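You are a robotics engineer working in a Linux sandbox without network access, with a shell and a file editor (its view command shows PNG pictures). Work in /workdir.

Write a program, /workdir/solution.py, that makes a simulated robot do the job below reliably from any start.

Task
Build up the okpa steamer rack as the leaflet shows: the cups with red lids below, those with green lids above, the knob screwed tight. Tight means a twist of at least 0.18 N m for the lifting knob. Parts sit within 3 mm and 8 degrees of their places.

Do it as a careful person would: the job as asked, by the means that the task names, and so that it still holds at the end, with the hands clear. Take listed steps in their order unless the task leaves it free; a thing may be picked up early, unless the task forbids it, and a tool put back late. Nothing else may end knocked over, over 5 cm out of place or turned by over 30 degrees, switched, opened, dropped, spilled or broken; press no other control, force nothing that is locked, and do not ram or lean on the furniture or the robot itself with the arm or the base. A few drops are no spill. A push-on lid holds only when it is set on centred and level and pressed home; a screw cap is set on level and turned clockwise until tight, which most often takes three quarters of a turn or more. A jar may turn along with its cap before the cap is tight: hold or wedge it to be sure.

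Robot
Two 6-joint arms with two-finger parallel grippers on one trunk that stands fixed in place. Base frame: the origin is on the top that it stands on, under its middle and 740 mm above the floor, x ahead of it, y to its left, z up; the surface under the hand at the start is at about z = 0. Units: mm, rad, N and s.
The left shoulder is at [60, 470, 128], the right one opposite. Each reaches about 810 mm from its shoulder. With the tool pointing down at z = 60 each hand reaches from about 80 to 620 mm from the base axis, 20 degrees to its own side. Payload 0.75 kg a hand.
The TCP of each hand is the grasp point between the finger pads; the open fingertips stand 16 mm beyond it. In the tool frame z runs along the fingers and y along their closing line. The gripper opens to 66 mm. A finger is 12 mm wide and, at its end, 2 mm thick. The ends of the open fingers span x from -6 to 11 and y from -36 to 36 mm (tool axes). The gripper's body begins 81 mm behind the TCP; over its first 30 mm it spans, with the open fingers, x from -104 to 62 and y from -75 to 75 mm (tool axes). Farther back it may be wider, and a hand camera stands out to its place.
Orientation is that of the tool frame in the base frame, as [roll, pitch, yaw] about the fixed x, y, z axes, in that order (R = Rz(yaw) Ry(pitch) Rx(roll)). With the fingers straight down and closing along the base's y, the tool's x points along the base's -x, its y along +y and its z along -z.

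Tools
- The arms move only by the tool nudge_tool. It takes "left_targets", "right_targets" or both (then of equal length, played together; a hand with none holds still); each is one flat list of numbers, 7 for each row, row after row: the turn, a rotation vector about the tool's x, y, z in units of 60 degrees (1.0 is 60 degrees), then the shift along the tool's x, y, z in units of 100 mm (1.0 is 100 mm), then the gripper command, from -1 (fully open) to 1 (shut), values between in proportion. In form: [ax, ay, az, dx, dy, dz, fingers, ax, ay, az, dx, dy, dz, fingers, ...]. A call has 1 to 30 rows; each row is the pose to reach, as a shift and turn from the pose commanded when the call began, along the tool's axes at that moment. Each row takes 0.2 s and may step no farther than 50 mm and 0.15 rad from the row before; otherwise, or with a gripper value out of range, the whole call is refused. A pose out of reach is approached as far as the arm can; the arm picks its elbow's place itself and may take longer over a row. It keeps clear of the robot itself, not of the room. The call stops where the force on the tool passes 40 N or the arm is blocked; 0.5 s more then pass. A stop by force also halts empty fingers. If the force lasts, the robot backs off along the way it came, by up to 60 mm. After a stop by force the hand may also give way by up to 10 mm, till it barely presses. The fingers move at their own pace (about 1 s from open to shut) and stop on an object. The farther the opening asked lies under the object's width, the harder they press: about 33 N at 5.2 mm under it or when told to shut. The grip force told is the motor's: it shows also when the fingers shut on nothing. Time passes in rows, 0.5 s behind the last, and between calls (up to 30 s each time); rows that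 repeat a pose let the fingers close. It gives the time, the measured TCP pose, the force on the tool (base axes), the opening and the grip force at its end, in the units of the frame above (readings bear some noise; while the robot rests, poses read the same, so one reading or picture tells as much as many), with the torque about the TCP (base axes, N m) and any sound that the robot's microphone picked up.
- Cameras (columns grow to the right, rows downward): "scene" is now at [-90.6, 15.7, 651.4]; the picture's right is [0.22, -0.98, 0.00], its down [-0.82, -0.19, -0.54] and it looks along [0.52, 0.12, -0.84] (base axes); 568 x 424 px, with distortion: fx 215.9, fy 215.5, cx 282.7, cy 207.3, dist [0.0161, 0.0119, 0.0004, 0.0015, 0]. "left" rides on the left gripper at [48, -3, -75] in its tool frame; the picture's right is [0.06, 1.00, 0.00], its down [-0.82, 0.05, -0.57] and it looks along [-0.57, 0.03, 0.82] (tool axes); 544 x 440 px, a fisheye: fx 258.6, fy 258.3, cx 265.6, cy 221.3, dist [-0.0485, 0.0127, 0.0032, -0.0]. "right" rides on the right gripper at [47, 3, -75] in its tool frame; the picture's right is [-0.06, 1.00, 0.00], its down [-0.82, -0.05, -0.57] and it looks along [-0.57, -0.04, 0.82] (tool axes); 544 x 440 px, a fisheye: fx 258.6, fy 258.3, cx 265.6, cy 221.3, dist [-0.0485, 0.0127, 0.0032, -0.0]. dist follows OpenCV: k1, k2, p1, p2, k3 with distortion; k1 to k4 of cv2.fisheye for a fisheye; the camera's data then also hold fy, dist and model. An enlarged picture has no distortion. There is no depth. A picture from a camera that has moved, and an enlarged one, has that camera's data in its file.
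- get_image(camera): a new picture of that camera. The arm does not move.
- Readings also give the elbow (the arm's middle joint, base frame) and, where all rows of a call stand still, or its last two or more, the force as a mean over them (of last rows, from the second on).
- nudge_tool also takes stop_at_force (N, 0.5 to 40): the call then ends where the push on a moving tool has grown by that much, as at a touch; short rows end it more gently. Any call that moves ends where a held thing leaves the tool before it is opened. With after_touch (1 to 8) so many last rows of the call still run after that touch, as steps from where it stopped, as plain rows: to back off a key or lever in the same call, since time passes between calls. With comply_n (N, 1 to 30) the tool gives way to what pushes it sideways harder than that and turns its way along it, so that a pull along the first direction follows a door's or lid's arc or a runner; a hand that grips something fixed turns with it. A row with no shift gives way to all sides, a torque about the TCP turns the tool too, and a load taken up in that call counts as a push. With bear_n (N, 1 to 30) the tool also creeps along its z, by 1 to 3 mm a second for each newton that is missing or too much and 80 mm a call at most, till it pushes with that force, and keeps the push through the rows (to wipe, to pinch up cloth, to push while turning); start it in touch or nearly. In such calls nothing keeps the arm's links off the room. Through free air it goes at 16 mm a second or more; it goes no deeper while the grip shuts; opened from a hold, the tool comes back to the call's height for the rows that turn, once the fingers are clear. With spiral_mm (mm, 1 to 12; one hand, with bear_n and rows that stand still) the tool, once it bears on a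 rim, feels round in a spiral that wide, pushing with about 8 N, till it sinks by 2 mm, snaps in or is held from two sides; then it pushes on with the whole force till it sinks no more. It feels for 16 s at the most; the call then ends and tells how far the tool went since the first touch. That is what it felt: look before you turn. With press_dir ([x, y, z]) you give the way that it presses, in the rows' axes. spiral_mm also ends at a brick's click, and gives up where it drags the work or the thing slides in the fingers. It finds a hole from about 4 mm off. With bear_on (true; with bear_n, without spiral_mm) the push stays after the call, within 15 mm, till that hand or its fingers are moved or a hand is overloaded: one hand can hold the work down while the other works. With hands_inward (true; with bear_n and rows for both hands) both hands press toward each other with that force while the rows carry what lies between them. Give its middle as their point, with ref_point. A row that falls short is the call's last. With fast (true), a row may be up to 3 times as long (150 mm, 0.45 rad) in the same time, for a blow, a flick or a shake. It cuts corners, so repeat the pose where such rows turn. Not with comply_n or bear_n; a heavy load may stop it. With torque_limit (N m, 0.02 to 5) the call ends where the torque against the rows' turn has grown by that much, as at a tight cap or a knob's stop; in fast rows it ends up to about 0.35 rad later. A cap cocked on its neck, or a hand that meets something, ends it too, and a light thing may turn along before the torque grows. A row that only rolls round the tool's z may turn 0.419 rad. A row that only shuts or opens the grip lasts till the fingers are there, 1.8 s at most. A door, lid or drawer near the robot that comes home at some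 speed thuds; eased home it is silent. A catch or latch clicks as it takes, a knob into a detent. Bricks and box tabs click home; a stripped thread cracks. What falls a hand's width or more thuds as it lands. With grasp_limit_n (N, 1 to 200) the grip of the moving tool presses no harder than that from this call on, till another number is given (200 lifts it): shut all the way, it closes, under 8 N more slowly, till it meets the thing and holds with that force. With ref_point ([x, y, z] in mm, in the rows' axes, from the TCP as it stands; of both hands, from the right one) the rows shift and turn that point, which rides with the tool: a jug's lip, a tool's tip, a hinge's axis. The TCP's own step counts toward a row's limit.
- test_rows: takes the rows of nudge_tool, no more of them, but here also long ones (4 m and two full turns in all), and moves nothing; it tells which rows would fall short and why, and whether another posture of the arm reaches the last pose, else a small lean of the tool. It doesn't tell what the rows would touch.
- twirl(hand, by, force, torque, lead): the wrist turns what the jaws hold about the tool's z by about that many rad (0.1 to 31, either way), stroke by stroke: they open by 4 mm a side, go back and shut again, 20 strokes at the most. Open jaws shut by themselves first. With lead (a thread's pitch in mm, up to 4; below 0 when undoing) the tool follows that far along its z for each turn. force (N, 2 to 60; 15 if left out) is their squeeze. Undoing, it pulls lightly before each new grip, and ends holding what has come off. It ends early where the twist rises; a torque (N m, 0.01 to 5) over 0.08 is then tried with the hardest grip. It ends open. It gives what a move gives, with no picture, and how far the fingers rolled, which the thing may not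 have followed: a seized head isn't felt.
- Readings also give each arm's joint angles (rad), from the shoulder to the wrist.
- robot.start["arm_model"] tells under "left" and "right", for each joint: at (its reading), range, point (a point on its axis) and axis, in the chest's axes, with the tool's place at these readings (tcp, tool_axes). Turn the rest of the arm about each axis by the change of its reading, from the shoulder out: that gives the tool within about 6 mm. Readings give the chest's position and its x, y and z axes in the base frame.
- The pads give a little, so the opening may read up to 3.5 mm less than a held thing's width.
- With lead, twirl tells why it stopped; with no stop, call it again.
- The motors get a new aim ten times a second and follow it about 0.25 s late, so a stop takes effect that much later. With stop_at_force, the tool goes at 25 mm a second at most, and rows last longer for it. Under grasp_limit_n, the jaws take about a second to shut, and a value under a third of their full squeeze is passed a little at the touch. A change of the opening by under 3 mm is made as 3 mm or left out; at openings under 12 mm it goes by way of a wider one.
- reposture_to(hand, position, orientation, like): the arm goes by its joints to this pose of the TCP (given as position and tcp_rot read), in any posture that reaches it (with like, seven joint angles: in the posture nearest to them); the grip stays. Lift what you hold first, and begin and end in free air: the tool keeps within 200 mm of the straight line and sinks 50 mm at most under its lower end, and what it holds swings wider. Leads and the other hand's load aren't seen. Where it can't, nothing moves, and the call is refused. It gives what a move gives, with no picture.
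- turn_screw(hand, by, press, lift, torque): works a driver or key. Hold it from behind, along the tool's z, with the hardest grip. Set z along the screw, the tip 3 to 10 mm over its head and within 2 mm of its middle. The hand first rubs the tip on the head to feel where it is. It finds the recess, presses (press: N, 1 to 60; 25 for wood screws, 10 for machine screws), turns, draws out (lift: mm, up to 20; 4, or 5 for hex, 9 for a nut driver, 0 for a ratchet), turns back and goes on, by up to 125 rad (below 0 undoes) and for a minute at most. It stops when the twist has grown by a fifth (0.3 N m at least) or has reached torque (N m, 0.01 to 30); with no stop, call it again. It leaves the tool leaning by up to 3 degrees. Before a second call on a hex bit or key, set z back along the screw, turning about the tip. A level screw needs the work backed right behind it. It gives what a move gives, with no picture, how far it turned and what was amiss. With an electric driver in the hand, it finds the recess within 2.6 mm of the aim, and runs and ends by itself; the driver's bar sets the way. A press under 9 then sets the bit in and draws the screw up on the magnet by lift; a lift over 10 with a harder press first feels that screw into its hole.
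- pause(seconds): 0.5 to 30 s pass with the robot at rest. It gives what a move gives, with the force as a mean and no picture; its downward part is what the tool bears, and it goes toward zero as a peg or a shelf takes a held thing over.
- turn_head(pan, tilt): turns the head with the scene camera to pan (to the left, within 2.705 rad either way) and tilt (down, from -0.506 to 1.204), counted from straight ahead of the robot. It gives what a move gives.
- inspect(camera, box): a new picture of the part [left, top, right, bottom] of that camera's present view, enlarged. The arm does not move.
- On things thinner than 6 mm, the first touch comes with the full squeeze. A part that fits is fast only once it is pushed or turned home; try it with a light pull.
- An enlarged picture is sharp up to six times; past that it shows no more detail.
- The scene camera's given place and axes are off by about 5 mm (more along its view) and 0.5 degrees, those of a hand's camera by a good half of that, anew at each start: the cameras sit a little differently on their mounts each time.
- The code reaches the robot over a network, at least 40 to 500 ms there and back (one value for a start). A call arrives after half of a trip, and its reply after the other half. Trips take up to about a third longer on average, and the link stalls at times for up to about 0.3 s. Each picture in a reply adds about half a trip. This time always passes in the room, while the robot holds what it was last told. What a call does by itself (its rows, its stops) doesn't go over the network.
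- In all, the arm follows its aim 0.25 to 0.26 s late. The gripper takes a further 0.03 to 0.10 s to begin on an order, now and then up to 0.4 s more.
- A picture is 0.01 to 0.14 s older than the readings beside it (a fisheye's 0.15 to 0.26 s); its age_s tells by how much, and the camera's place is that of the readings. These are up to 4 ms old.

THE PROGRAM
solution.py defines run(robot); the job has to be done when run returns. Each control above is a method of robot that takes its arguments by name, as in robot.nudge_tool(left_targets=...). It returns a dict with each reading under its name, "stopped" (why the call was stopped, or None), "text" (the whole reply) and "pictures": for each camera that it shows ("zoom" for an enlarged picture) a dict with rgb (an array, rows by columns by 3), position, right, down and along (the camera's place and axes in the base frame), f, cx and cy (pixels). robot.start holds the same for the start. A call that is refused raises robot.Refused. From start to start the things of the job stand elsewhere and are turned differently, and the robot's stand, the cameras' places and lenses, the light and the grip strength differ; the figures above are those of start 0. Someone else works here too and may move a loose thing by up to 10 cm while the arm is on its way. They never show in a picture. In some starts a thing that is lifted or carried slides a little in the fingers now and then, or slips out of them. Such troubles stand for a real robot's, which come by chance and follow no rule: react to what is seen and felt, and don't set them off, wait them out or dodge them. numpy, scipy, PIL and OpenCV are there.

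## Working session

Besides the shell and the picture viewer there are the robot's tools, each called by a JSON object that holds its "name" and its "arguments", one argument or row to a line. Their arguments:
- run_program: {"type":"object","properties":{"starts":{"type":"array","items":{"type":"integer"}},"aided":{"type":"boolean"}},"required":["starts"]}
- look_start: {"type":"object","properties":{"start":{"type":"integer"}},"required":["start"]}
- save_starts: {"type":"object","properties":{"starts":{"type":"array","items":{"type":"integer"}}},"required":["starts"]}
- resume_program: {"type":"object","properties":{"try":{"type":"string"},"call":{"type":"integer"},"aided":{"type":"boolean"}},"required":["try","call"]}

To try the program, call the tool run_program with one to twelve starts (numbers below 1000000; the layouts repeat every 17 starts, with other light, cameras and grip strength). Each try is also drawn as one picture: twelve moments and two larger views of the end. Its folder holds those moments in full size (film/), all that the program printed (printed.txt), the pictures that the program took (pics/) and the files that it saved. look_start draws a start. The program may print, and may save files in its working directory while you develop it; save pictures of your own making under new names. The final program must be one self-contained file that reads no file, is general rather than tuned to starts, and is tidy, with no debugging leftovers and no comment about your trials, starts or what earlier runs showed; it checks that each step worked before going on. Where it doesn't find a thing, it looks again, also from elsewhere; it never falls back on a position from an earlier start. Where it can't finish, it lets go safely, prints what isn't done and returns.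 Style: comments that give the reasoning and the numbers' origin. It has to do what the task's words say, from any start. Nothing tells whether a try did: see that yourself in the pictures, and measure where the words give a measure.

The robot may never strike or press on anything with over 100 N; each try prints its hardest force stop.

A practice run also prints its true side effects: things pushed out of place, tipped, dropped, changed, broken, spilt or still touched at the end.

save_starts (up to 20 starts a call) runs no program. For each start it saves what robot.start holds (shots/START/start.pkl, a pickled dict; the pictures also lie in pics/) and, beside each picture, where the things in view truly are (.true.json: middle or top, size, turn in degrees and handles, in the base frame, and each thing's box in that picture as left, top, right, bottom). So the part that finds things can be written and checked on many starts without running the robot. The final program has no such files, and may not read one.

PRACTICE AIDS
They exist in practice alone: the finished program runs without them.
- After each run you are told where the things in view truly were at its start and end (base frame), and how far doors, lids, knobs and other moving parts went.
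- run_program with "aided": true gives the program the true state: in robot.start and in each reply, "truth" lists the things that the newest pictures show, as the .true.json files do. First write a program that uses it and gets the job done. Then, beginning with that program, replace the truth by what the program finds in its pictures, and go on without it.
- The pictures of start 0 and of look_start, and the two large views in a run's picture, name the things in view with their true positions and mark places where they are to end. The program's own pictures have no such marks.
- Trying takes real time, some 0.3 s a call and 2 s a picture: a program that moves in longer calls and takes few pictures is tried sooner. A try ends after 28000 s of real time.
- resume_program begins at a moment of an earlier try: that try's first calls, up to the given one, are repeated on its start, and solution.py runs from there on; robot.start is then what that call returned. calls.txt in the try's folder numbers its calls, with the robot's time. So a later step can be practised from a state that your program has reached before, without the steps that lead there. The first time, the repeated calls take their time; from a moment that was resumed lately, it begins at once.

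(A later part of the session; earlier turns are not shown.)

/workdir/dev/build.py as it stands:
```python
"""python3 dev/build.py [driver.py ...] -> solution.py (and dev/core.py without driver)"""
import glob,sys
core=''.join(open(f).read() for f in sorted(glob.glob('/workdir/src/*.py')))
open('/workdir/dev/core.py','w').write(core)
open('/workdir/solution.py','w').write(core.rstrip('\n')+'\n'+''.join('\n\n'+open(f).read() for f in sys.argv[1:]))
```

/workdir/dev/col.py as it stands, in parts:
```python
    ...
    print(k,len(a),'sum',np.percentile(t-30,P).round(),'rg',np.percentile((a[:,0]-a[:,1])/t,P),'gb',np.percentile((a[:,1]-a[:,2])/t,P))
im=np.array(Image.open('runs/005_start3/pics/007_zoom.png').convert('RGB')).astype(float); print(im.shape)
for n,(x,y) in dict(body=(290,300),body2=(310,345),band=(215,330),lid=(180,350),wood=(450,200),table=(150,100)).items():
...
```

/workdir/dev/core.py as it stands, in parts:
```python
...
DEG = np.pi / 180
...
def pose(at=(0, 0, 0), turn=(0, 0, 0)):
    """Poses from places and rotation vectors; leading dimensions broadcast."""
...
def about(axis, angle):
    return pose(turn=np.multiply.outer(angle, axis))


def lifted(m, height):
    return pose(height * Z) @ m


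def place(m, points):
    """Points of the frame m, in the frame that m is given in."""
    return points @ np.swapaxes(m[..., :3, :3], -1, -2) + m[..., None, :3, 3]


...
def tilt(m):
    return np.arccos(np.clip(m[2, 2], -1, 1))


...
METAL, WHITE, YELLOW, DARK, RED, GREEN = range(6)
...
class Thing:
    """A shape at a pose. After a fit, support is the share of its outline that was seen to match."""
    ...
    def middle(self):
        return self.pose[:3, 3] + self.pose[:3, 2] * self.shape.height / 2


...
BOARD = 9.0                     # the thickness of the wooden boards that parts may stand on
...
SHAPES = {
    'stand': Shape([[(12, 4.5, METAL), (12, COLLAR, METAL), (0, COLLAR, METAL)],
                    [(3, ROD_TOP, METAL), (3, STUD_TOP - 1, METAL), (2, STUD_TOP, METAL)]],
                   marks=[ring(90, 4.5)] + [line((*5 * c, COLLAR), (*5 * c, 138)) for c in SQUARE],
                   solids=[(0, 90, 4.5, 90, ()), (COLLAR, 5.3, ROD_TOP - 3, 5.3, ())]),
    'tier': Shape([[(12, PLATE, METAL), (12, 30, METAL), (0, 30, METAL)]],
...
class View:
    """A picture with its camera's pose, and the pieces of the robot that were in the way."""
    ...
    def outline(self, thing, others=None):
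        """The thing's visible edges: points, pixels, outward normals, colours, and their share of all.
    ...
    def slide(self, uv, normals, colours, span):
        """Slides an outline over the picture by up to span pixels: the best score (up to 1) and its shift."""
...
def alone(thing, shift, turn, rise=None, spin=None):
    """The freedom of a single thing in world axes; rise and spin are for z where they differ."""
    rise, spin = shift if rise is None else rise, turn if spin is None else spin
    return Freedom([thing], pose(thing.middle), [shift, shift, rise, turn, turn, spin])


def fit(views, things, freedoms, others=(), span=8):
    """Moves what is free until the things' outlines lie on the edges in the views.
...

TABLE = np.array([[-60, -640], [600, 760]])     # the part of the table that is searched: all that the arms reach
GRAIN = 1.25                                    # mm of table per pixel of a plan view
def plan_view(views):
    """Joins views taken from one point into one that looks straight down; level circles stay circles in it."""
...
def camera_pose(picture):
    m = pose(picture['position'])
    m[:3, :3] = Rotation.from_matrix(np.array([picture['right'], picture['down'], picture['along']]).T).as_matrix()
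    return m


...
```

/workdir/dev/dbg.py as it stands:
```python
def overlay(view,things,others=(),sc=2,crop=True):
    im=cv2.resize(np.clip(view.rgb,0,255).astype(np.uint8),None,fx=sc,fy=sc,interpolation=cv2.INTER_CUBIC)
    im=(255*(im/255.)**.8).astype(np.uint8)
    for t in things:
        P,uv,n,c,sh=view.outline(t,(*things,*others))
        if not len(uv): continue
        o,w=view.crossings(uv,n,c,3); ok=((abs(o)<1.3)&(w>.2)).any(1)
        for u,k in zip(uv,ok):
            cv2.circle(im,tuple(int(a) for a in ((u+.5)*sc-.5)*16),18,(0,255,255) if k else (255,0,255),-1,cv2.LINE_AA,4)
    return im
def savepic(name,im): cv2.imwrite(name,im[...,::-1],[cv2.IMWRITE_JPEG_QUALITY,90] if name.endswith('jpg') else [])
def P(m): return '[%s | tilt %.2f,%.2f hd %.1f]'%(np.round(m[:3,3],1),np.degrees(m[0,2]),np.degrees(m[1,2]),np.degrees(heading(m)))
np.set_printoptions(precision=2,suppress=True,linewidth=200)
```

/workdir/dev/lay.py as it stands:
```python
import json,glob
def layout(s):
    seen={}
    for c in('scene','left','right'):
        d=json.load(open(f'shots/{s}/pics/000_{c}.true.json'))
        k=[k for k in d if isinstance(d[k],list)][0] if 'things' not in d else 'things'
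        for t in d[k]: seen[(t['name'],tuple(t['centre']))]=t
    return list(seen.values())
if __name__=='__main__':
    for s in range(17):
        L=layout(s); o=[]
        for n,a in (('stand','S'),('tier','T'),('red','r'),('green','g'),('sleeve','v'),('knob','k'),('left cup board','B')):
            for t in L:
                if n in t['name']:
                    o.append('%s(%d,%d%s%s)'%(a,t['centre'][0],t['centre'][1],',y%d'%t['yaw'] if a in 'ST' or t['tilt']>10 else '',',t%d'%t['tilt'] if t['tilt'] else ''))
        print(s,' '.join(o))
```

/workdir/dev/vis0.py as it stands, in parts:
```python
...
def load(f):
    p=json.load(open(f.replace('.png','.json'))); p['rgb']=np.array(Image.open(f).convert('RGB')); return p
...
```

{"name": "run_program", "arguments": {
  "starts": [21,25,29,30,31,33],
  "aided": true
}}

```text
start 21: the program ran to its end; ended at 133 s after 79 calls; force stops 0; side effects: none; picture: runs/007_start21/film.png
truly, at the start (base frame, mm): steamer stand middle [330.0, 50.0, 80.0], turned -90.0 degrees; steamer tier middle [418.0, 390.0, 24.0], turned -90.0 degrees; red okpa cup middle [32.0, 301.0, 26.0], turned -176.0 degrees; red okpa cup middle [270.0, -268.0, 35.0], turned 149.0 degrees; red okpa cup middle [130.0, 233.0, 26.0], turned 121.0 degrees; red okpa cup middle [483.0, 55.0, 26.0], turned -9.0 degrees; steamer tier middle [479.0, -290.0, 24.0], turned -5.0 degrees; green okpa cup middle [238.0, -353.0, 35.0], turned 90.0 degrees; green okpa cup middle [265.0, 377.0, 35.0], turned 63.0 degrees; green okpa cup middle [152.0, -110.0, 25.0], turned -99.0 degrees; green okpa cup middle [330.0, 190.0, 30.0], turned 33.0 degrees; spacer sleeve middle [489.0, 143.0, 20.0], turned -111.0 degrees; lifting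 knob middle [507.0, -134.0, 23.0], turned 110.0 degrees; right cup board middle [360.0, -250.0, 5.0], turned -90.0 degrees; steamer leaflet middle [640.0, 50.0, 133.0], turned -90.0 degrees; left cup board middle [360.0, 350.0, 5.0], turned -90.0 degrees
truly, at the end (base frame, mm): steamer stand middle [330.0, 50.0, 80.0], turned -90.0 degrees; steamer tier middle [418.0, 390.0, 24.0], turned -90.0 degrees; red okpa cup middle [32.0, 301.0, 26.0], turned -176.0 degrees; red okpa cup middle [270.0, -268.0, 35.0], turned 149.0 degrees; red okpa cup middle [130.0, 233.0, 26.0], turned 121.0 degrees; red okpa cup middle [483.0, 55.0, 26.0], turned -9.0 degrees; steamer tier middle [479.0, -290.0, 24.0], turned -5.0 degrees; green okpa cup middle [238.0, -353.0, 35.0], turned 90.0 degrees; green okpa cup middle [265.0, 377.0, 35.0], turned 63.0 degrees; green okpa cup middle [152.0, -110.0, 25.0], turned -99.0 degrees; green okpa cup middle [330.0, 190.0, 30.0], turned 33.0 degrees; spacer sleeve middle [489.0, 143.0, 20.0], turned -111.0 degrees; lifting knob middle [507.0, -134.0, 23.0], turned 110.0 degrees; yellow t-shirt middle [300.0, 644.0, 35.0], its own corners (two of the hem, then the upper outer ends) [[295.0, 563.0, 2.0], [277.0, 639.0, 1.0], [398.0, 661.0, 1.0], [227.0, 583.0, 3.0]], the middle of its top edge [352.0, 736.0, 2.0], 17% lying open; left cup board middle [360.0, 350.0, 5.0], turned -90.0 degrees; right cup board middle [360.0, -250.0, 5.0], turned -90.0 degrees

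start 25: the program ran to its end; ended at 125 s after 79 calls; force stops 0; side effects: none; picture: runs/007_start25/film.png
truly, at the start (base frame, mm): steamer stand middle [333.0, 128.0, 80.0], turned 104.0 degrees; steamer tier middle [499.0, 429.0, 24.0], turned 7.0 degrees; red okpa cup middle [241.0, 535.0, 35.0], turned -50.0 degrees; red okpa cup middle [238.0, -215.0, 35.0], turned 130.0 degrees; red okpa cup middle [91.0, 258.0, 26.0], turned 162.0 degrees; red okpa cup middle [479.0, -117.0, 35.0], turned 55.0 degrees; steamer tier middle [412.0, -316.0, 24.0], turned -4.0 degrees; green okpa cup middle [238.0, -303.0, 35.0], turned 90.0 degrees; green okpa cup middle [225.0, 431.0, 35.0], turned 162.0 degrees; green okpa cup middle [163.0, -71.0, 25.0], turned 95.0 degrees; green okpa cup middle [495.0, 53.0, 26.0], turned -85.0 degrees; spacer sleeve middle [484.0, 188.0, 20.0], turned -42.0 degrees; lifting knob middle [477.0, -20.0, 14.0], turned 160.0 degrees; right cup board middle [360.0, -200.0, 5.0], turned -90.0 degrees; steamer leaflet middle [640.0, 100.0, 133.0], turned -90.0 degrees; left cup board middle [336.0, 405.0, 5.0], turned -91.0 degrees
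truly, at the end (base frame, mm): steamer stand middle [333.0, 128.0, 80.0], turned 104.0 degrees; steamer tier middle [499.0, 429.0, 24.0], turned 7.0 degrees; red okpa cup middle [241.0, 535.0, 35.0], turned -50.0 degrees; red okpa cup middle [238.0, -215.0, 35.0], turned 130.0 degrees; red okpa cup middle [91.0, 258.0, 26.0], turned 162.0 degrees; red okpa cup middle [479.0, -117.0, 35.0], turned 55.0 degrees; steamer tier middle [412.0, -316.0, 24.0], turned -4.0 degrees; green okpa cup middle [238.0, -303.0, 35.0], turned 90.0 degrees; green okpa cup middle [225.0, 431.0, 35.0], turned 162.0 degrees; green okpa cup middle [163.0, -71.0, 25.0], turned 95.0 degrees; green okpa cup middle [495.0, 53.0, 26.0], turned -85.0 degrees; spacer sleeve middle [484.0, 188.0, 20.0], turned -42.0 degrees; lifting knob middle [477.0, -20.0, 14.0], turned 160.0 degrees; left cup board middle [336.0, 405.0, 5.0], turned -91.0 degrees; yellow t-shirt middle [300.0, 694.0, 35.0], its own corners (two of the hem, then the upper outer ends) [[295.0, 613.0, 2.0], [277.0, 689.0, 1.0], [398.0, 710.0, 1.0], [227.0, 633.0, 3.0]], the middle of its top edge [353.0, 786.0, 2.0], 17% lying open; right cup board middle [360.0, -200.0, 5.0], turned -90.0 degrees

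start 29: the program ran to its end; ended at 126 s after 79 calls; force stops 0; side effects: none; picture: runs/007_start29/film.png
truly, at the start (base frame, mm): steamer stand middle [271.0, 97.0, 80.0], turned 176.0 degrees; steamer tier middle [396.0, 396.0, 24.0], turned 93.0 degrees; red okpa cup middle [204.0, 465.0, 35.0], turned 103.0 degrees; red okpa cup middle [20.0, -296.0, 26.0], turned 34.0 degrees; red okpa cup middle [66.0, 237.0, 26.0], turned 124.0 degrees; red okpa cup middle [444.0, -90.0, 25.0], turned -176.0 degrees; steamer tier middle [485.0, -333.0, 24.0], turned 95.0 degrees; green okpa cup middle [261.0, -362.0, 35.0], turned 149.0 degrees; green okpa cup middle [238.0, 379.0, 35.0], turned 130.0 degrees; green okpa cup middle [258.0, -261.0, 35.0], turned -175.0 degrees; green okpa cup middle [482.0, -22.0, 26.0], turned -22.0 degrees; spacer sleeve middle [325.0, 266.0, 29.0], turned 6.0 degrees; lifting knob middle [499.0, 116.0, 14.0], turned 27.0 degrees; right cup board middle [355.0, -281.0, 5.0], turned -91.0 degrees; steamer leaflet middle [647.0, 47.0, 133.0], turned -89.0 degrees; left cup board middle [360.0, 365.0, 5.0], turned -90.0 degrees
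truly, at the end (base frame, mm): steamer stand middle [271.0, 97.0, 80.0], turned 176.0 degrees; steamer tier middle [396.0, 396.0, 24.0], turned 93.0 degrees; red okpa cup middle [204.0, 465.0, 35.0], turned 103.0 degrees; red okpa cup middle [20.0, -296.0, 26.0], turned 34.0 degrees; red okpa cup middle [66.0, 237.0, 26.0], turned 124.0 degrees; red okpa cup middle [444.0, -90.0, 25.0], turned -176.0 degrees; steamer tier middle [485.0, -333.0, 24.0], turned 95.0 degrees; green okpa cup middle [261.0, -362.0, 35.0], turned 149.0 degrees; green okpa cup middle [238.0, 379.0, 35.0], turned 130.0 degrees; green okpa cup middle [258.0, -261.0, 35.0], turned -175.0 degrees; green okpa cup middle [482.0, -22.0, 26.0], turned -22.0 degrees; spacer sleeve middle [325.0, 266.0, 29.0], turned 6.0 degrees; lifting knob middle [499.0, 116.0, 14.0], turned 27.0 degrees; left cup board middle [360.0, 365.0, 5.0], turned -90.0 degrees; yellow t-shirt middle [300.0, 644.0, 35.0], its own corners (two of the hem, then the upper outer ends) [[295.0, 563.0, 2.0], [277.0, 639.0, 1.0], [398.0, 661.0, 1.0], [227.0, 583.0, 3.0]], the middle of its top edge [352.0, 736.0, 2.0], 17% lying open; right cup board middle [355.0, -281.0, 5.0], turned -91.0 degrees

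start 30: the program ran to its end; ended at 124 s after 79 calls; force stops 0; side effects: none; picture: runs/007_start30/film.png
truly, at the start (base frame, mm): steamer stand middle [328.0, 171.0, 80.0], turned 166.0 degrees; steamer tier middle [418.0, 490.0, 24.0], turned -90.0 degrees; red okpa cup middle [152.0, 603.0, 25.0], turned 16.0 degrees; red okpa cup middle [238.0, -165.0, 35.0], turned 130.0 degrees; red okpa cup middle [275.0, 341.0, 35.0], turned -50.0 degrees; red okpa cup middle [334.0, 45.0, 25.0], turned -165.0 degrees; steamer tier middle [443.0, -248.0, 24.0], turned -59.0 degrees; green okpa cup middle [151.0, -267.0, 26.0], turned -146.0 degrees; green okpa cup middle [144.0, 312.0, 26.0], turned -174.0 degrees; green okpa cup middle [154.0, -16.0, 25.0], turned -117.0 degrees; green okpa cup middle [380.0, 328.0, 35.0], turned 93.0 degrees; spacer sleeve middle [490.0, 205.0, 20.0], turned -113.0 degrees; lifting knob middle [464.0, -53.0, 23.0], turned -39.0 degrees; right cup board middle [360.0, -150.0, 5.0], turned -90.0 degrees; steamer leaflet middle [640.0, 245.0, 133.0], turned -89.0 degrees; left cup board middle [360.0, 450.0, 5.0], turned -90.0 degrees
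truly, at the end (base frame, mm): steamer stand middle [328.0, 171.0, 80.0], turned 166.0 degrees; steamer tier middle [418.0, 490.0, 24.0], turned -90.0 degrees; red okpa cup middle [152.0, 603.0, 25.0], turned 16.0 degrees; red okpa cup middle [238.0, -165.0, 35.0], turned 130.0 degrees; red okpa cup middle [275.0, 341.0, 35.0], turned -50.0 degrees; red okpa cup middle [334.0, 45.0, 25.0], turned -165.0 degrees; steamer tier middle [443.0, -248.0, 24.0], turned -59.0 degrees; green okpa cup middle [151.0, -267.0, 26.0], turned -146.0 degrees; green okpa cup middle [144.0, 312.0, 26.0], turned -174.0 degrees; green okpa cup middle [154.0, -16.0, 25.0], turned -117.0 degrees; green okpa cup middle [380.0, 328.0, 35.0], turned 93.0 degrees; spacer sleeve middle [490.0, 205.0, 20.0], turned -113.0 degrees; lifting knob middle [464.0, -53.0, 23.0], turned -39.0 degrees; left cup board middle [360.0, 450.0, 5.0], turned -90.0 degrees; yellow t-shirt middle [300.0, 744.0, 35.0], its own corners (two of the hem, then the upper outer ends) [[295.0, 663.0, 2.0], [277.0, 739.0, 1.0], [398.0, 760.0, 1.0], [227.0, 683.0, 3.0]], the middle of its top edge [353.0, 836.0, 2.0], 17% lying open; right cup board middle [360.0, -150.0, 5.0], turned -90.0 degrees

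start 31: the program ran to its end; ended at 126 s after 79 calls; force stops 0; side effects: none; picture: runs/007_start31/film.png
truly, at the start (base frame, mm): steamer stand middle [278.0, -52.0, 80.0], turned 86.0 degrees; steamer tier middle [479.0, 303.0, 24.0], turned -93.0 degrees; red okpa cup middle [51.0, 294.0, 26.0], turned -108.0 degrees; red okpa cup middle [273.0, -316.0, 35.0], turned -119.0 degrees; red okpa cup middle [130.0, 148.0, 26.0], turned 23.0 degrees; red okpa cup middle [469.0, -228.0, 35.0], turned -173.0 degrees; steamer tier middle [494.0, -395.0, 24.0], turned 88.0 degrees; green okpa cup middle [233.0, -442.0, 35.0], turned 88.0 degrees; green okpa cup middle [274.0, 382.0, 35.0], turned -11.0 degrees; green okpa cup middle [126.0, -212.0, 26.0], turned -110.0 degrees; green okpa cup middle [366.0, 112.0, 35.0], turned 40.0 degrees; spacer sleeve middle [460.0, 75.0, 13.0], turned -2.0 degrees; lifting knob middle [466.0, -57.0, 14.0], turned 9.0 degrees; yellow t-shirt middle [300.0, 544.0, 35.0], its own corners (two of the hem, then the upper outer ends) [[295.0, 463.0, 2.0], [277.0, 539.0, 1.0], [398.0, 560.0, 1.0], [227.0, 483.0, 3.0]], the middle of its top edge [353.0, 636.0, 2.0], 17% lying open; right cup board middle [358.0, -343.0, 5.0], turned -92.0 degrees; left cup board middle [360.0, 250.0, 5.0], turned -90.0 degrees
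truly, at the end (base frame, mm): steamer stand middle [278.0, -52.0, 80.0], turned 86.0 degrees; steamer tier middle [479.0, 303.0, 24.0], turned -93.0 degrees; red okpa cup middle [51.0, 294.0, 26.0], turned -108.0 degrees; red okpa cup middle [273.0, -316.0, 35.0], turned -119.0 degrees; red okpa cup middle [130.0, 148.0, 26.0], turned 23.0 degrees; red okpa cup middle [469.0, -228.0, 35.0], turned -173.0 degrees; steamer tier middle [494.0, -395.0, 24.0], turned 88.0 degrees; green okpa cup middle [233.0, -442.0, 35.0], turned 88.0 degrees; green okpa cup middle [274.0, 382.0, 35.0], turned -11.0 degrees; green okpa cup middle [126.0, -212.0, 26.0], turned -110.0 degrees; green okpa cup middle [366.0, 112.0, 35.0], turned 40.0 degrees; spacer sleeve middle [460.0, 75.0, 13.0], turned -2.0 degrees; lifting knob middle [466.0, -57.0, 14.0], turned 9.0 degrees; yellow t-shirt middle [300.0, 544.0, 35.0], its own corners (two of the hem, then the upper outer ends) [[295.0, 463.0, 2.0], [277.0, 539.0, 1.0], [398.0, 560.0, 1.0], [227.0, 483.0, 3.0]], the middle of its top edge [353.0, 636.0, 2.0], 17% lying open; right cup board middle [358.0, -343.0, 5.0], turned -92.0 degrees; left cup board middle [360.0, 250.0, 5.0], turned -90.0 degrees

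start 33: the program ran to its end; ended at 153 s after 79 calls; force stops 0; side effects: none; picture: runs/007_start33/film.png
truly, at the start (base frame, mm): steamer stand middle [325.0, 7.0, 80.0], turned -91.0 degrees; steamer tier middle [424.0, 384.0, 24.0], turned -89.0 degrees; red okpa cup middle [53.0, 252.0, 26.0], turned -119.0 degrees; red okpa cup middle [241.0, -267.0, 35.0], turned 131.0 degrees; red okpa cup middle [139.0, 303.0, 26.0], turned -3.0 degrees; red okpa cup middle [478.0, 33.0, 26.0], turned 95.0 degrees; steamer tier middle [445.0, -346.0, 24.0], turned 161.0 degrees; green okpa cup middle [206.0, -361.0, 35.0], turned -124.0 degrees; green okpa cup middle [236.0, 214.0, 35.0], turned 153.0 degrees; green okpa cup middle [114.0, -113.0, 26.0], turned -82.0 degrees; green okpa cup middle [398.0, 183.0, 30.0], turned -105.0 degrees; spacer sleeve middle [370.0, 258.0, 29.0], turned 133.0 degrees; lifting knob middle [494.0, -44.0, 14.0], turned -124.0 degrees; yellow t-shirt middle [300.0, 644.0, 35.0], its own corners (two of the hem, then the upper outer ends) [[295.0, 563.0, 2.0], [277.0, 639.0, 1.0], [398.0, 661.0, 1.0], [227.0, 583.0, 3.0]], the middle of its top edge [352.0, 736.0, 2.0], 17% lying open; right cup board middle [363.0, -251.0, 5.0], turned -89.0 degrees; left cup board middle [366.0, 344.0, 5.0], turned -89.0 degrees
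truly, at the end (base frame, mm): steamer stand middle [325.0, 7.0, 80.0], turned -91.0 degrees; steamer tier middle [424.0, 384.0, 24.0], turned -89.0 degrees; red okpa cup middle [53.0, 252.0, 26.0], turned -119.0 degrees; red okpa cup middle [241.0, -267.0, 35.0], turned 131.0 degrees; red okpa cup middle [139.0, 303.0, 26.0], turned -3.0 degrees; red okpa cup middle [478.0, 33.0, 26.0], turned 95.0 degrees; steamer tier middle [445.0, -346.0, 24.0], turned 161.0 degrees; green okpa cup middle [206.0, -361.0, 35.0], turned -124.0 degrees; green okpa cup middle [236.0, 214.0, 35.0], turned 153.0 degrees; green okpa cup middle [114.0, -113.0, 26.0], turned -82.0 degrees; green okpa cup middle [398.0, 183.0, 30.0], turned -105.0 degrees; spacer sleeve middle [370.0, 258.0, 29.0], turned 133.0 degrees; lifting knob middle [494.0, -44.0, 14.0], turned -124.0 degrees; yellow t-shirt middle [300.0, 644.0, 35.0], its own corners (two of the hem, then the upper outer ends) [[295.0, 563.0, 2.0], [277.0, 639.0, 1.0], [398.0, 661.0, 1.0], [227.0, 583.0, 3.0]], the middle of its top edge [352.0, 736.0, 2.0], 17% lying open; left cup board middle [366.0, 344.0, 5.0], turned -89.0 degrees; right cup board middle [363.0, -251.0, 5.0], turned -89.0 degrees
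```

```bash
cd /workdir && cat > dev/t1.py <<'E'
from core import *
exec(open('/workdir/dev/dbg.py').read())
import pickle,time,glob
ims=[]
for f in sorted(glob.glob('runs/007*/data.pkl')):
    D=pickle.load(open(f,'rb'))
    plan=plan_view([View(p,camera_pose(p)) for p in D['tiles']])
    ims.append(cv2.resize(np.clip(plan.rgb,0,255).astype(np.uint8),None,fx=.8,fy=.8,interpolation=cv2.INTER_AREA))
savepic('/tmp/a.png',np.vstack([np.hstack(ims[i:i+2]) for i in (0,2,4)]))
E
python3 dev/t1.py
```

```text
(no output)
```

View /tmp/a.png

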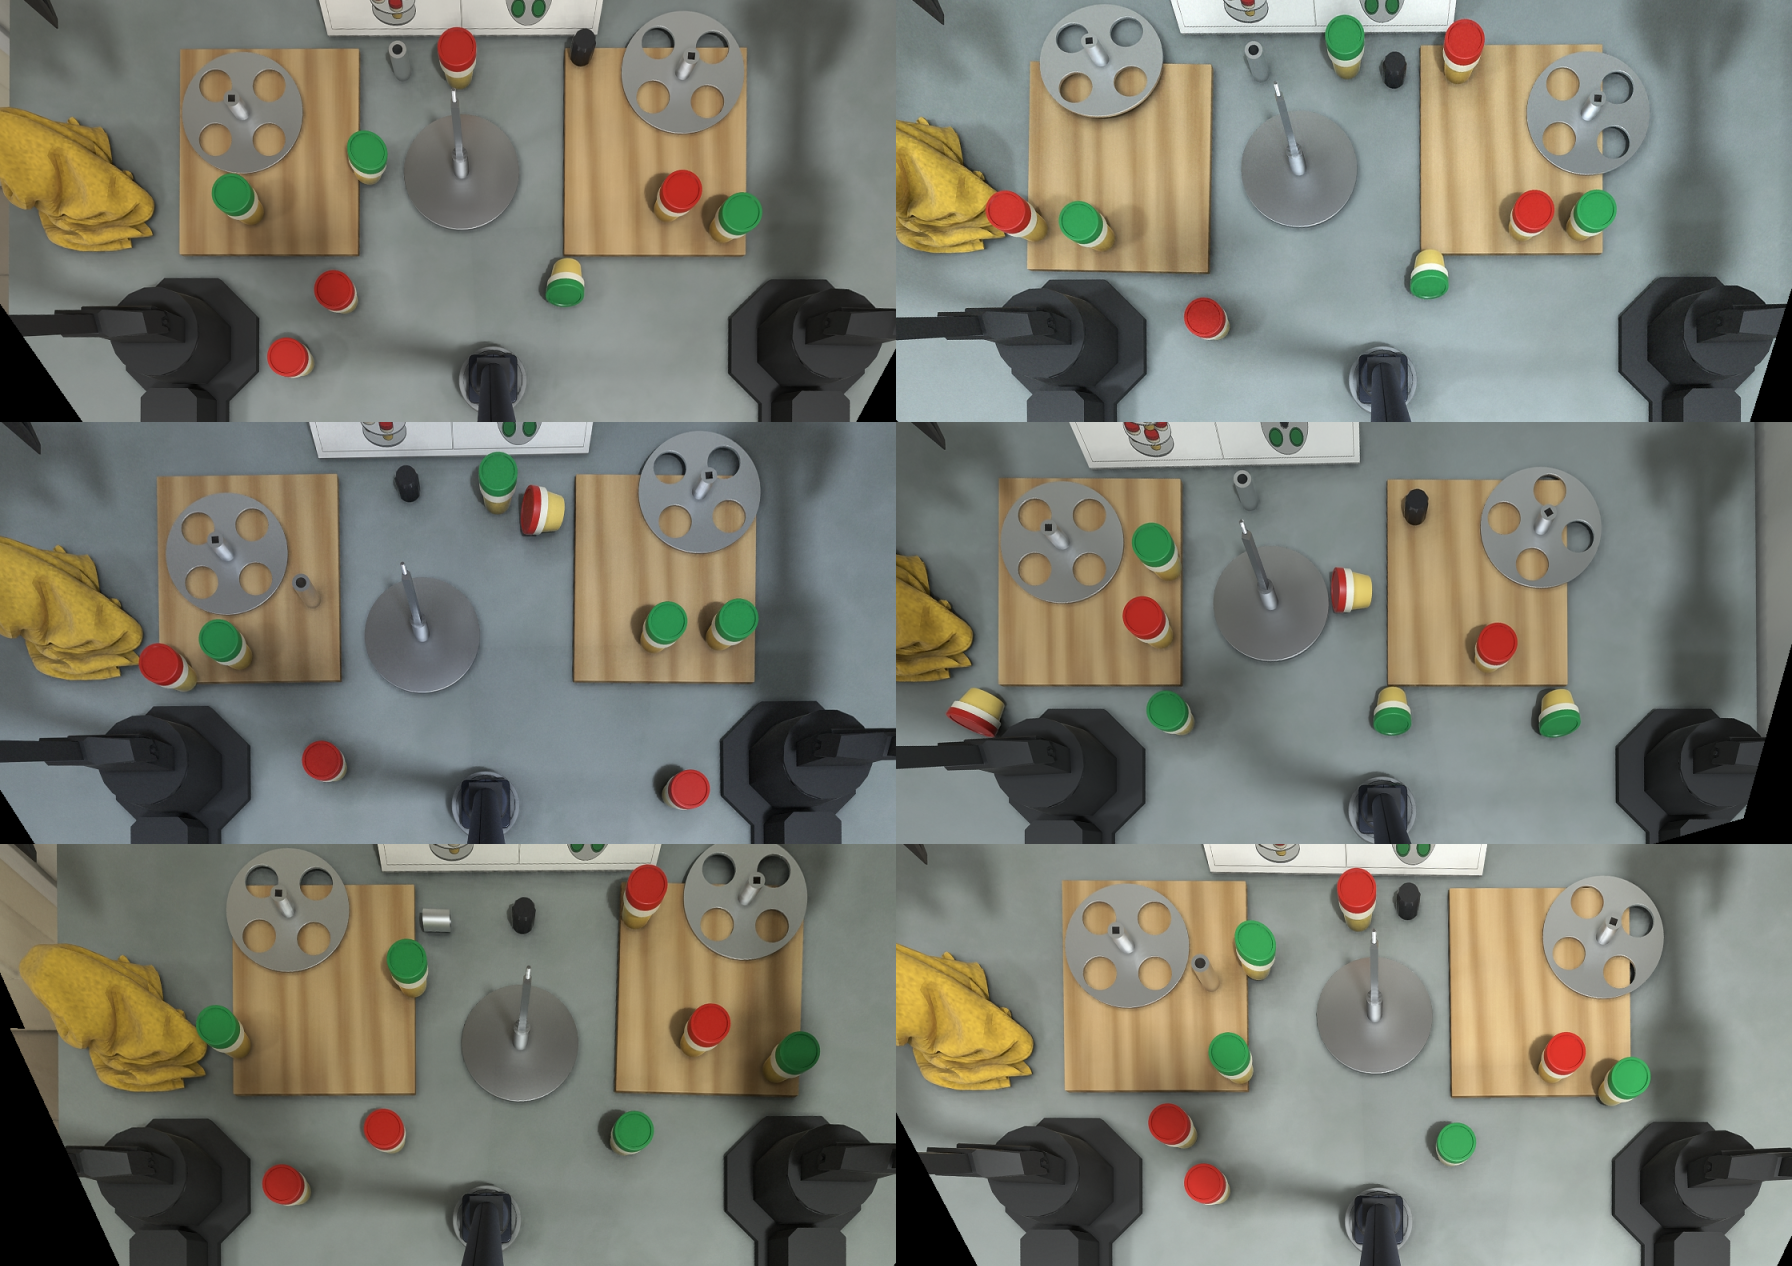

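```bash
cd /workdir && sed -i 's/\[600, 760\]\]/[640, 760]]/' src/c_vision.py && python3 - <<'E'
s=open('/workdir/src/c_vision.py').read()
s+='''def resting(shape, lean, direction):
    """A part's pose on the table, its middle over the origin and its axis leaning toward direction."""
    m = about(Z, direction) @ about(Y, lean) @ pose(-shape.height / 2 * Z)
    return lifted(m, -place(m, shape.skin)[:, 2].min())


def ways_to_lie(kind):
    """Pairs of lean and direction. A tapered cup lies at 75 degrees; a tier repeats every quarter turn."""
    if kind == 'stand':
        return [(0, 0)]
    if kind == 'tier':
        return [(0, a) for a in np.arange(0, 90, 7.5) * DEG]
    if 'cup' in kind:
        return [(0, 0), (np.pi, 0)] + [(lean * DEG, a) for lean in (30, 75) for a in np.arange(0, 360, 15) * DEG]
    return [(0, 0)] + [(np.pi / 2, a) for a in np.arange(0, 180, 15) * DEG]


def guesses(plan, kind, spots, span):
    """For each spot of a plan view, the pose within span mm of it that fits best; with scores, best first."""
    shape, eye = SHAPES[kind], plan.pose[:3, 3]
    rests = [resting(shape, *way) for way in ways_to_lie(kind)]
    found = []
    for spot in spots:
        tries = []
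        for rest in rests:
            thing = Thing(shape, pose((*spot[:2], BOARD / 2)) @ rest, kind)
            score, shift = plan.slide(*plan.outline(thing)[1:4], int(span / GRAIN))
            thing.pose[:2, 3] -= shift[::-1] * (eye[2] - thing.middle[2]) / plan.focal[0]
            tries.append((score, thing))
        found.append(max(tries, key=lambda t: t[0]))
    return sorted(found, key=lambda t: -t[0])


def spots_for(plan, kind):
    """Where to look for a part, and how far round each place: by a lid's colour, or else everywhere."""
    if 'cup' not in kind:
        span = 110 if SHAPES[kind].radius > 50 else 50
        return itertools.product(*(np.arange(low + span, high, 2 * span) for low, high in TABLE.T)), span
    lids = (plan.colours[RED if 'red' in kind else GREEN] > .5).astype(np.uint8)
    depth = cv2.distanceTransform(lids, cv2.DIST_L2, 3)
    eye, spots = plan.pose[:3, 3], []
    while depth.max() > 2.5:        # a lid seen edge on is still 11 mm wide
        v, u = np.unravel_index(depth.argmax(), depth.shape)
        spots.append(eye[:2] - ((u, v) - plan.centre)[::-1] * (eye[2] - 40) / plan.focal[0])
        cv2.circle(depth, (int(u), int(v)), int(35 / GRAIN), 0, -1)
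    return spots, 40


'''
open('/workdir/src/c_vision.py','w').write(s)
E
python3 dev/build.py dev/dbg.py dev/x4.py; cat > dev/t2.py <<'E'
from core import *
exec(open('/workdir/dev/dbg.py').read())
import pickle,time,glob,sys
from lay import layout
KEY={'stand':'stand','tier':'tier','red cup':'red okpa','green cup':'green okpa','sleeve':'sleeve','knob':'knob'}
for f in sorted(glob.glob('runs/00[67]*/data.pkl')):
    D=pickle.load(open(f,'rb')); s=int(f.split('start')[1].split('/')[0]); L=layout(s%17)
    plan=plan_view([View(p,camera_pose(p)) for p in D['tiles']])
    print('start',s)
    for kind,n in (('stand',1),('tier',2),('red cup',4),('green cup',4),('knob',1),('sleeve',1)):
        t0=time.time(); G=guesses(plan,kind,*spots_for(plan,kind)); t1=time.time()-t0
        T=np.array([t['centre'] for t in L if KEY[kind] in t['name']]); o=[]; got=[]
        for sc,t in G:
            if any(norm(t.middle-g.middle)<20 for g in got): continue
            got.append(t)
            fit([plan],[t],[alone(t,5,.1,spin=.1)],span=6)
            d=norm(T[:,:2]-t.middle[:2],axis=1).min()
            o.append('%s%.2f/%.2f z%.0f t%.0f'%('*' if d<18 else '',sc,t.support,place(t.pose,t.shape.skin)[:,2].min(),tilt(t.pose)/DEG))
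            if len(o)>n+1+2*(kind=='sleeve'): break
        print('  %-9s %.1fs'%(kind,t1),' | '.join(o))
E
python3 dev/t2.py
```

```text
start 20
  stand     0.2s *0.59/0.96 z1 t1 | 0.33/0.47 z-3 t4 | 0.28/0.47 z-5 t5
  tier      1.4s *0.81/0.90 z14 t0 | *0.78/0.99 z17 t0 | 0.30/0.41 z6 t1 | 0.29/0.39 z2 t1
  red cup   2.2s *0.84/0.93 z5 t1 | *0.84/0.93 z2 t0 | *0.69/0.86 z-2 t0 | *0.68/0.80 z0 t2 | 0.30/0.35 z6 t26
  green cup 3.1s *0.81/1.00 z-4 t23 | *0.80/0.95 z-1 t76 | *0.72/0.87 z5 t1 | *0.65/0.79 z-0 t2 | 0.34/0.45 z5 t28 | 0.26/0.41 z5 t29
  knob      2.4s *0.90/1.00 z-1 t12 | 0.59/0.45 z6 t93 | 0.58/0.54 z4 t86
  sleeve    2.5s 0.66/0.84 z1 t91 | 0.65/0.63 z-1 t80 | 0.64/0.76 z2 t94 | 0.63/0.70 z-1 t89 | 0.63/0.85 z1 t90
start 21
  stand     0.2s *0.43/0.62 z-3 t5 | 0.36/0.53 z2 t5 | 0.29/0.52 z7 t2
  tier      1.5s *0.84/0.98 z7 t0 | *0.79/0.93 z12 t1 | 0.29/0.41 z-4 t2 | 0.29/0.47 z-2 t6
  red cup   1.9s *0.84/0.94 z1 t1 | *0.65/0.70 z4 t35 | *0.63/0.86 z-11 t28 | *0.61/0.82 z-11 t29 | 0.29/0.35 z6 t27
  green cup 2.5s *0.81/0.95 z1 t1 | *0.73/0.93 z-1 t1 | *0.68/0.96 z-5 t75 | *0.68/0.75 z1 t33 | 0.36/0.41 z4 t3 | 0.25/0.42 z4 t28
  knob      2.4s *0.86/0.97 z-4 t10 | 0.61/0.55 z5 t95 | 0.59/0.32 z3 t88
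  sleeve    2.7s *0.86/0.96 z2 t0 | 0.68/0.76 z3 t99 | 0.67/0.75 z0 t88 | 0.65/0.89 z4 t100 | 0.65/0.76 z3 t90
start 25
  stand     0.2s *0.58/0.92 z-3 t2 | 0.42/0.59 z-1 t2 | 0.34/0.52 z-3 t4
  tier      1.7s *0.68/0.95 z14 t1 | *0.60/0.98 z6 t5 | 0.30/0.41 z0 t2 | 0.26/0.41 z-10 t8
  red cup   2.4s *0.88/0.97 z3 t1 | *0.84/0.95 z3 t0 | *0.79/0.92 z3 t0 | *0.62/0.81 z-4 t2 | 0.30/0.43 z7 t25
  green cup 3.2s *0.84/0.95 z1 t1 | *0.81/0.95 z3 t1 | *0.77/0.96 z-3 t75 | *0.70/0.77 z0 t1 | 0.40/0.43 z1 t74 | 0.34/0.43 z5 t6
  knob      2.8s *0.86/1.00 z-2 t16 | 0.59/0.52 z5 t92 | 0.58/0.54 z4 t85
  sleeve    2.6s *0.83/0.97 z3 t0 | 0.65/0.88 z3 t88 | 0.65/0.83 z4 t88 | 0.62/0.80 z2 t97 | 0.61/0.87 z3 t91
start 29
  stand     0.2s *0.53/0.94 z-3 t0 | 0.33/0.56 z-3 t5 | 0.31/0.57 z1 t2
  tier      1.3s *0.82/0.93 z11 t0 | *0.69/0.98 z11 t0 | 0.30/0.44 z-3 t5 | 0.28/0.41 z-0 t2
  red cup   1.8s *0.69/0.86 z-0 t1 | *0.61/1.00 z-11 t27 | *0.60/0.86 z-9 t29 | *0.56/0.90 z-4 t76 | 0.30/0.40 z6 t26
  green cup 2.7s *0.79/0.95 z-0 t1 | *0.72/0.94 z-0 t1 | *0.71/0.97 z-2 t1 | *0.67/0.66 z4 t30 | 0.35/0.42 z3 t4 | 0.23/0.38 z5 t27
  knob      2.3s *0.88/0.78 z-3 t14 | 0.66/0.68 z4 t92 | 0.61/0.45 z3 t6
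  sleeve    2.4s *0.79/0.97 z4 t0 | 0.68/0.88 z4 t95 | 0.64/0.78 z3 t85 | 0.63/0.56 z2 t89 | 0.62/0.83 z2 t89
start 30
  stand     0.2s *0.57/0.93 z-4 t0 | 0.30/0.43 z-3 t4 | 0.29/0.39 z3 t4
  tier      1.3s *0.83/0.95 z7 t0 | *0.80/1.00 z12 t1 | 0.31/0.44 z3 t1 | 0.29/0.40 z-0 t1
  red cup   2.1s *0.81/0.95 z0 t1 | *0.75/0.93 z-2 t0 | *0.68/0.84 z-1 t75 | *0.48/0.96 z-6 t75 | 0.29/0.37 z5 t25
  green cup 2.6s *0.81/0.91 z1 t0 | *0.72/0.93 z-6 t75 | *0.69/0.93 z-6 t75 | *0.67/0.80 z-2 t2 | 0.40/0.50 z4 t26 | 0.30/0.47 z5 t28
  knob      2.4s *0.85/1.00 z-1 t14 | 0.61/0.55 z5 t93 | 0.59/0.57 z3 t89
  sleeve    2.4s 0.83/0.97 z3 t1 | 0.70/0.78 z4 t87 | 0.70/0.88 z-3 t85 | 0.69/0.79 z4 t87 | 0.67/0.73 z0 t88
start 31
  stand     0.2s *0.48/0.94 z3 t1 | 0.39/0.59 z-0 t5 | 0.35/0.57 z-0 t4
  tier      1.4s *0.75/0.97 z17 t1 | *0.74/0.93 z15 t0 | 0.28/0.39 z0 t2 | 0.28/0.38 z7 t0
  red cup   1.5s *0.87/0.96 z4 t1 | *0.82/0.95 z4 t1 | *0.71/0.83 z-3 t2 | *0.67/0.80 z-3 t2 | 0.26/0.30 z4 t30
  green cup 2.5s *0.85/0.96 z5 t0 | *0.85/0.94 z3 t1 | *0.83/0.94 z2 t1 | *0.72/0.80 z-0 t2 | 0.33/0.44 z4 t3 | 0.21/0.32 z4 t31
  knob      2.6s *0.84/0.80 z-1 t81 | 0.64/0.51 z5 t91 | 0.58/0.62 z4 t89
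  sleeve    2.6s 0.64/0.80 z4 t90 | 0.63/0.76 z3 t86 | 0.63/0.86 z4 t93 | 0.62/0.90 z2 t92 | 0.62/0.88 z0 t80
start 33
  stand     0.2s *0.43/0.60 z-2 t4 | 0.37/0.45 z-3 t4 | 0.32/0.48 z-4 t4
  tier      1.5s *0.78/0.92 z8 t1 | *0.76/0.99 z15 t1 | 0.30/0.39 z5 t3 | 0.28/0.41 z-7 t3
  red cup   1.9s *0.79/0.94 z-1 t1 | *0.69/0.80 z-4 t2 | *0.67/0.84 z-4 t1 | *0.65/0.78 z-2 t1 | 0.30/0.44 z6 t25
  green cup 2.1s *0.75/0.89 z1 t1 | *0.72/1.00 z-5 t35 | *0.71/0.84 z0 t1 | *0.69/0.73 z4 t35 | 0.33/0.42 z4 t5 | 0.22/0.30 z4 t32
  knob      2.3s *0.87/1.00 z-4 t15 | 0.61/0.65 z4 t93 | 0.56/0.48 z8 t95
  sleeve    2.3s *0.80/0.97 z6 t1 | 0.70/0.88 z2 t90 | 0.66/0.77 z1 t81 | 0.65/0.84 z5 t90 | 0.63/0.78 z2 t91
```

```bash
cd /workdir && cat > dev/t3.py <<'E'
from core import *
exec(open('/workdir/dev/dbg.py').read())
import pickle,json
from PIL import Image
def load(f):
    p=json.load(open(f.replace('.png','.json'))); p['rgb']=np.array(Image.open(f).convert('RGB')); return View(p,camera_pose(p))
def crop(v,t,others=(),size=600):
    uv=v.outline(t)[1]; c=uv.mean(0); h=np.ptp(uv,axis=0).max()*.62; sc=int(np.ceil(size/2/h))
    im=overlay(v,[t],others,sc); M=np.c_[np.eye(2)*size/(2*h*sc),-(c-h)*size/(2*h)]
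    return cv2.warpAffine(im,M,(size,size),flags=cv2.INTER_LINEAR)
def best(v,kind,xy,ways,span=40):
    B=[]
    for w in ways:
        t=Thing(SHAPES[kind],pose((*xy,0))@resting(SHAPES[kind],*w),kind)
        s,sh=v.slide(*v.outline(t)[1:4],span); B.append((s,t,sh))
    s,t,sh=max(B,key=lambda b:b[0])
    d=norm(t.middle-v.pose[:3,3]); t.pose[:3,3]+=v.pose[:3,:2]@sh*d/v.focal[0]*((t.middle-v.pose[:3,3])@v.pose[:3,2]/d)
    fit([v],[t],[alone(t,15,.15)],span=20); fit([v],[t],[alone(t,15,.15)],span=5); print(kind,s,t.support,P(t.pose),tilt(t.pose)/DEG); return t
if __name__=='__main__':
    ims=[]
    v=load('runs/005_start3/pics/007_zoom.png'); t=best(v,'green cup',(373,270),[(75*DEG,a*DEG) for a in range(0,360,10)],60); ims.append(crop(v,t))
    v=load('runs/005_start3/pics/010_zoom.png'); t=best(v,'sleeve',(426,279),[(90*DEG,a*DEG) for a in range(0,180,10)],150); ims.append(crop(v,t))
    v=load('runs/005_start3/pics/051_zoom.png'); t=best(v,'knob',(393,-60),[(0,0)],150); ims.append(crop(v,t))
    v=load('runs/002_start2/pics/009_zoom.png')
    for k,xy in (('red cup',(481,48)),('sleeve',(468,153)),('knob',(423,-86))): t=best(v,k,xy,[(0,0)]); ims.append(crop(v,t))
    savepic('/tmp/a.png',np.vstack([np.hstack(ims[:3]),np.hstack(ims[3:])]))
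E
python3 dev/t3.py
```

```text
green cup 0.46538594 0.918918918918919 [[365.8 289.9  16.8] | tilt -1.21,-53.99 hd -90.1] 70.49596466805235
sleeve 0.7325101 0.9478260869565217 [[417.4 253.2  11.7] | tilt 0.85,57.26 hd -90.5] 91.9832954788415
knob 0.55400103 0.5538461538461539 [[392.2 -55.2   9.9] | tilt -4.54,-3.81 hd -0.1] 5.937297502298148
red cup 0.55184966 0.7671232876712328 [[483.7  52.5 -14.8] | tilt 0.13,-0.18 hd 0.0] 0.2178017158741218
sleeve 0.81320006 0.9568965517241379 [[462.4 156.9  -6.4] | tilt 0.37,-0.09 hd -0.0] 0.3811717918913894
knob 0.61540234 0.9230769230769231 [[439.  -85.5 -29.6] | tilt -7.46,2.78 hd 0.7] 7.98421632135723
```

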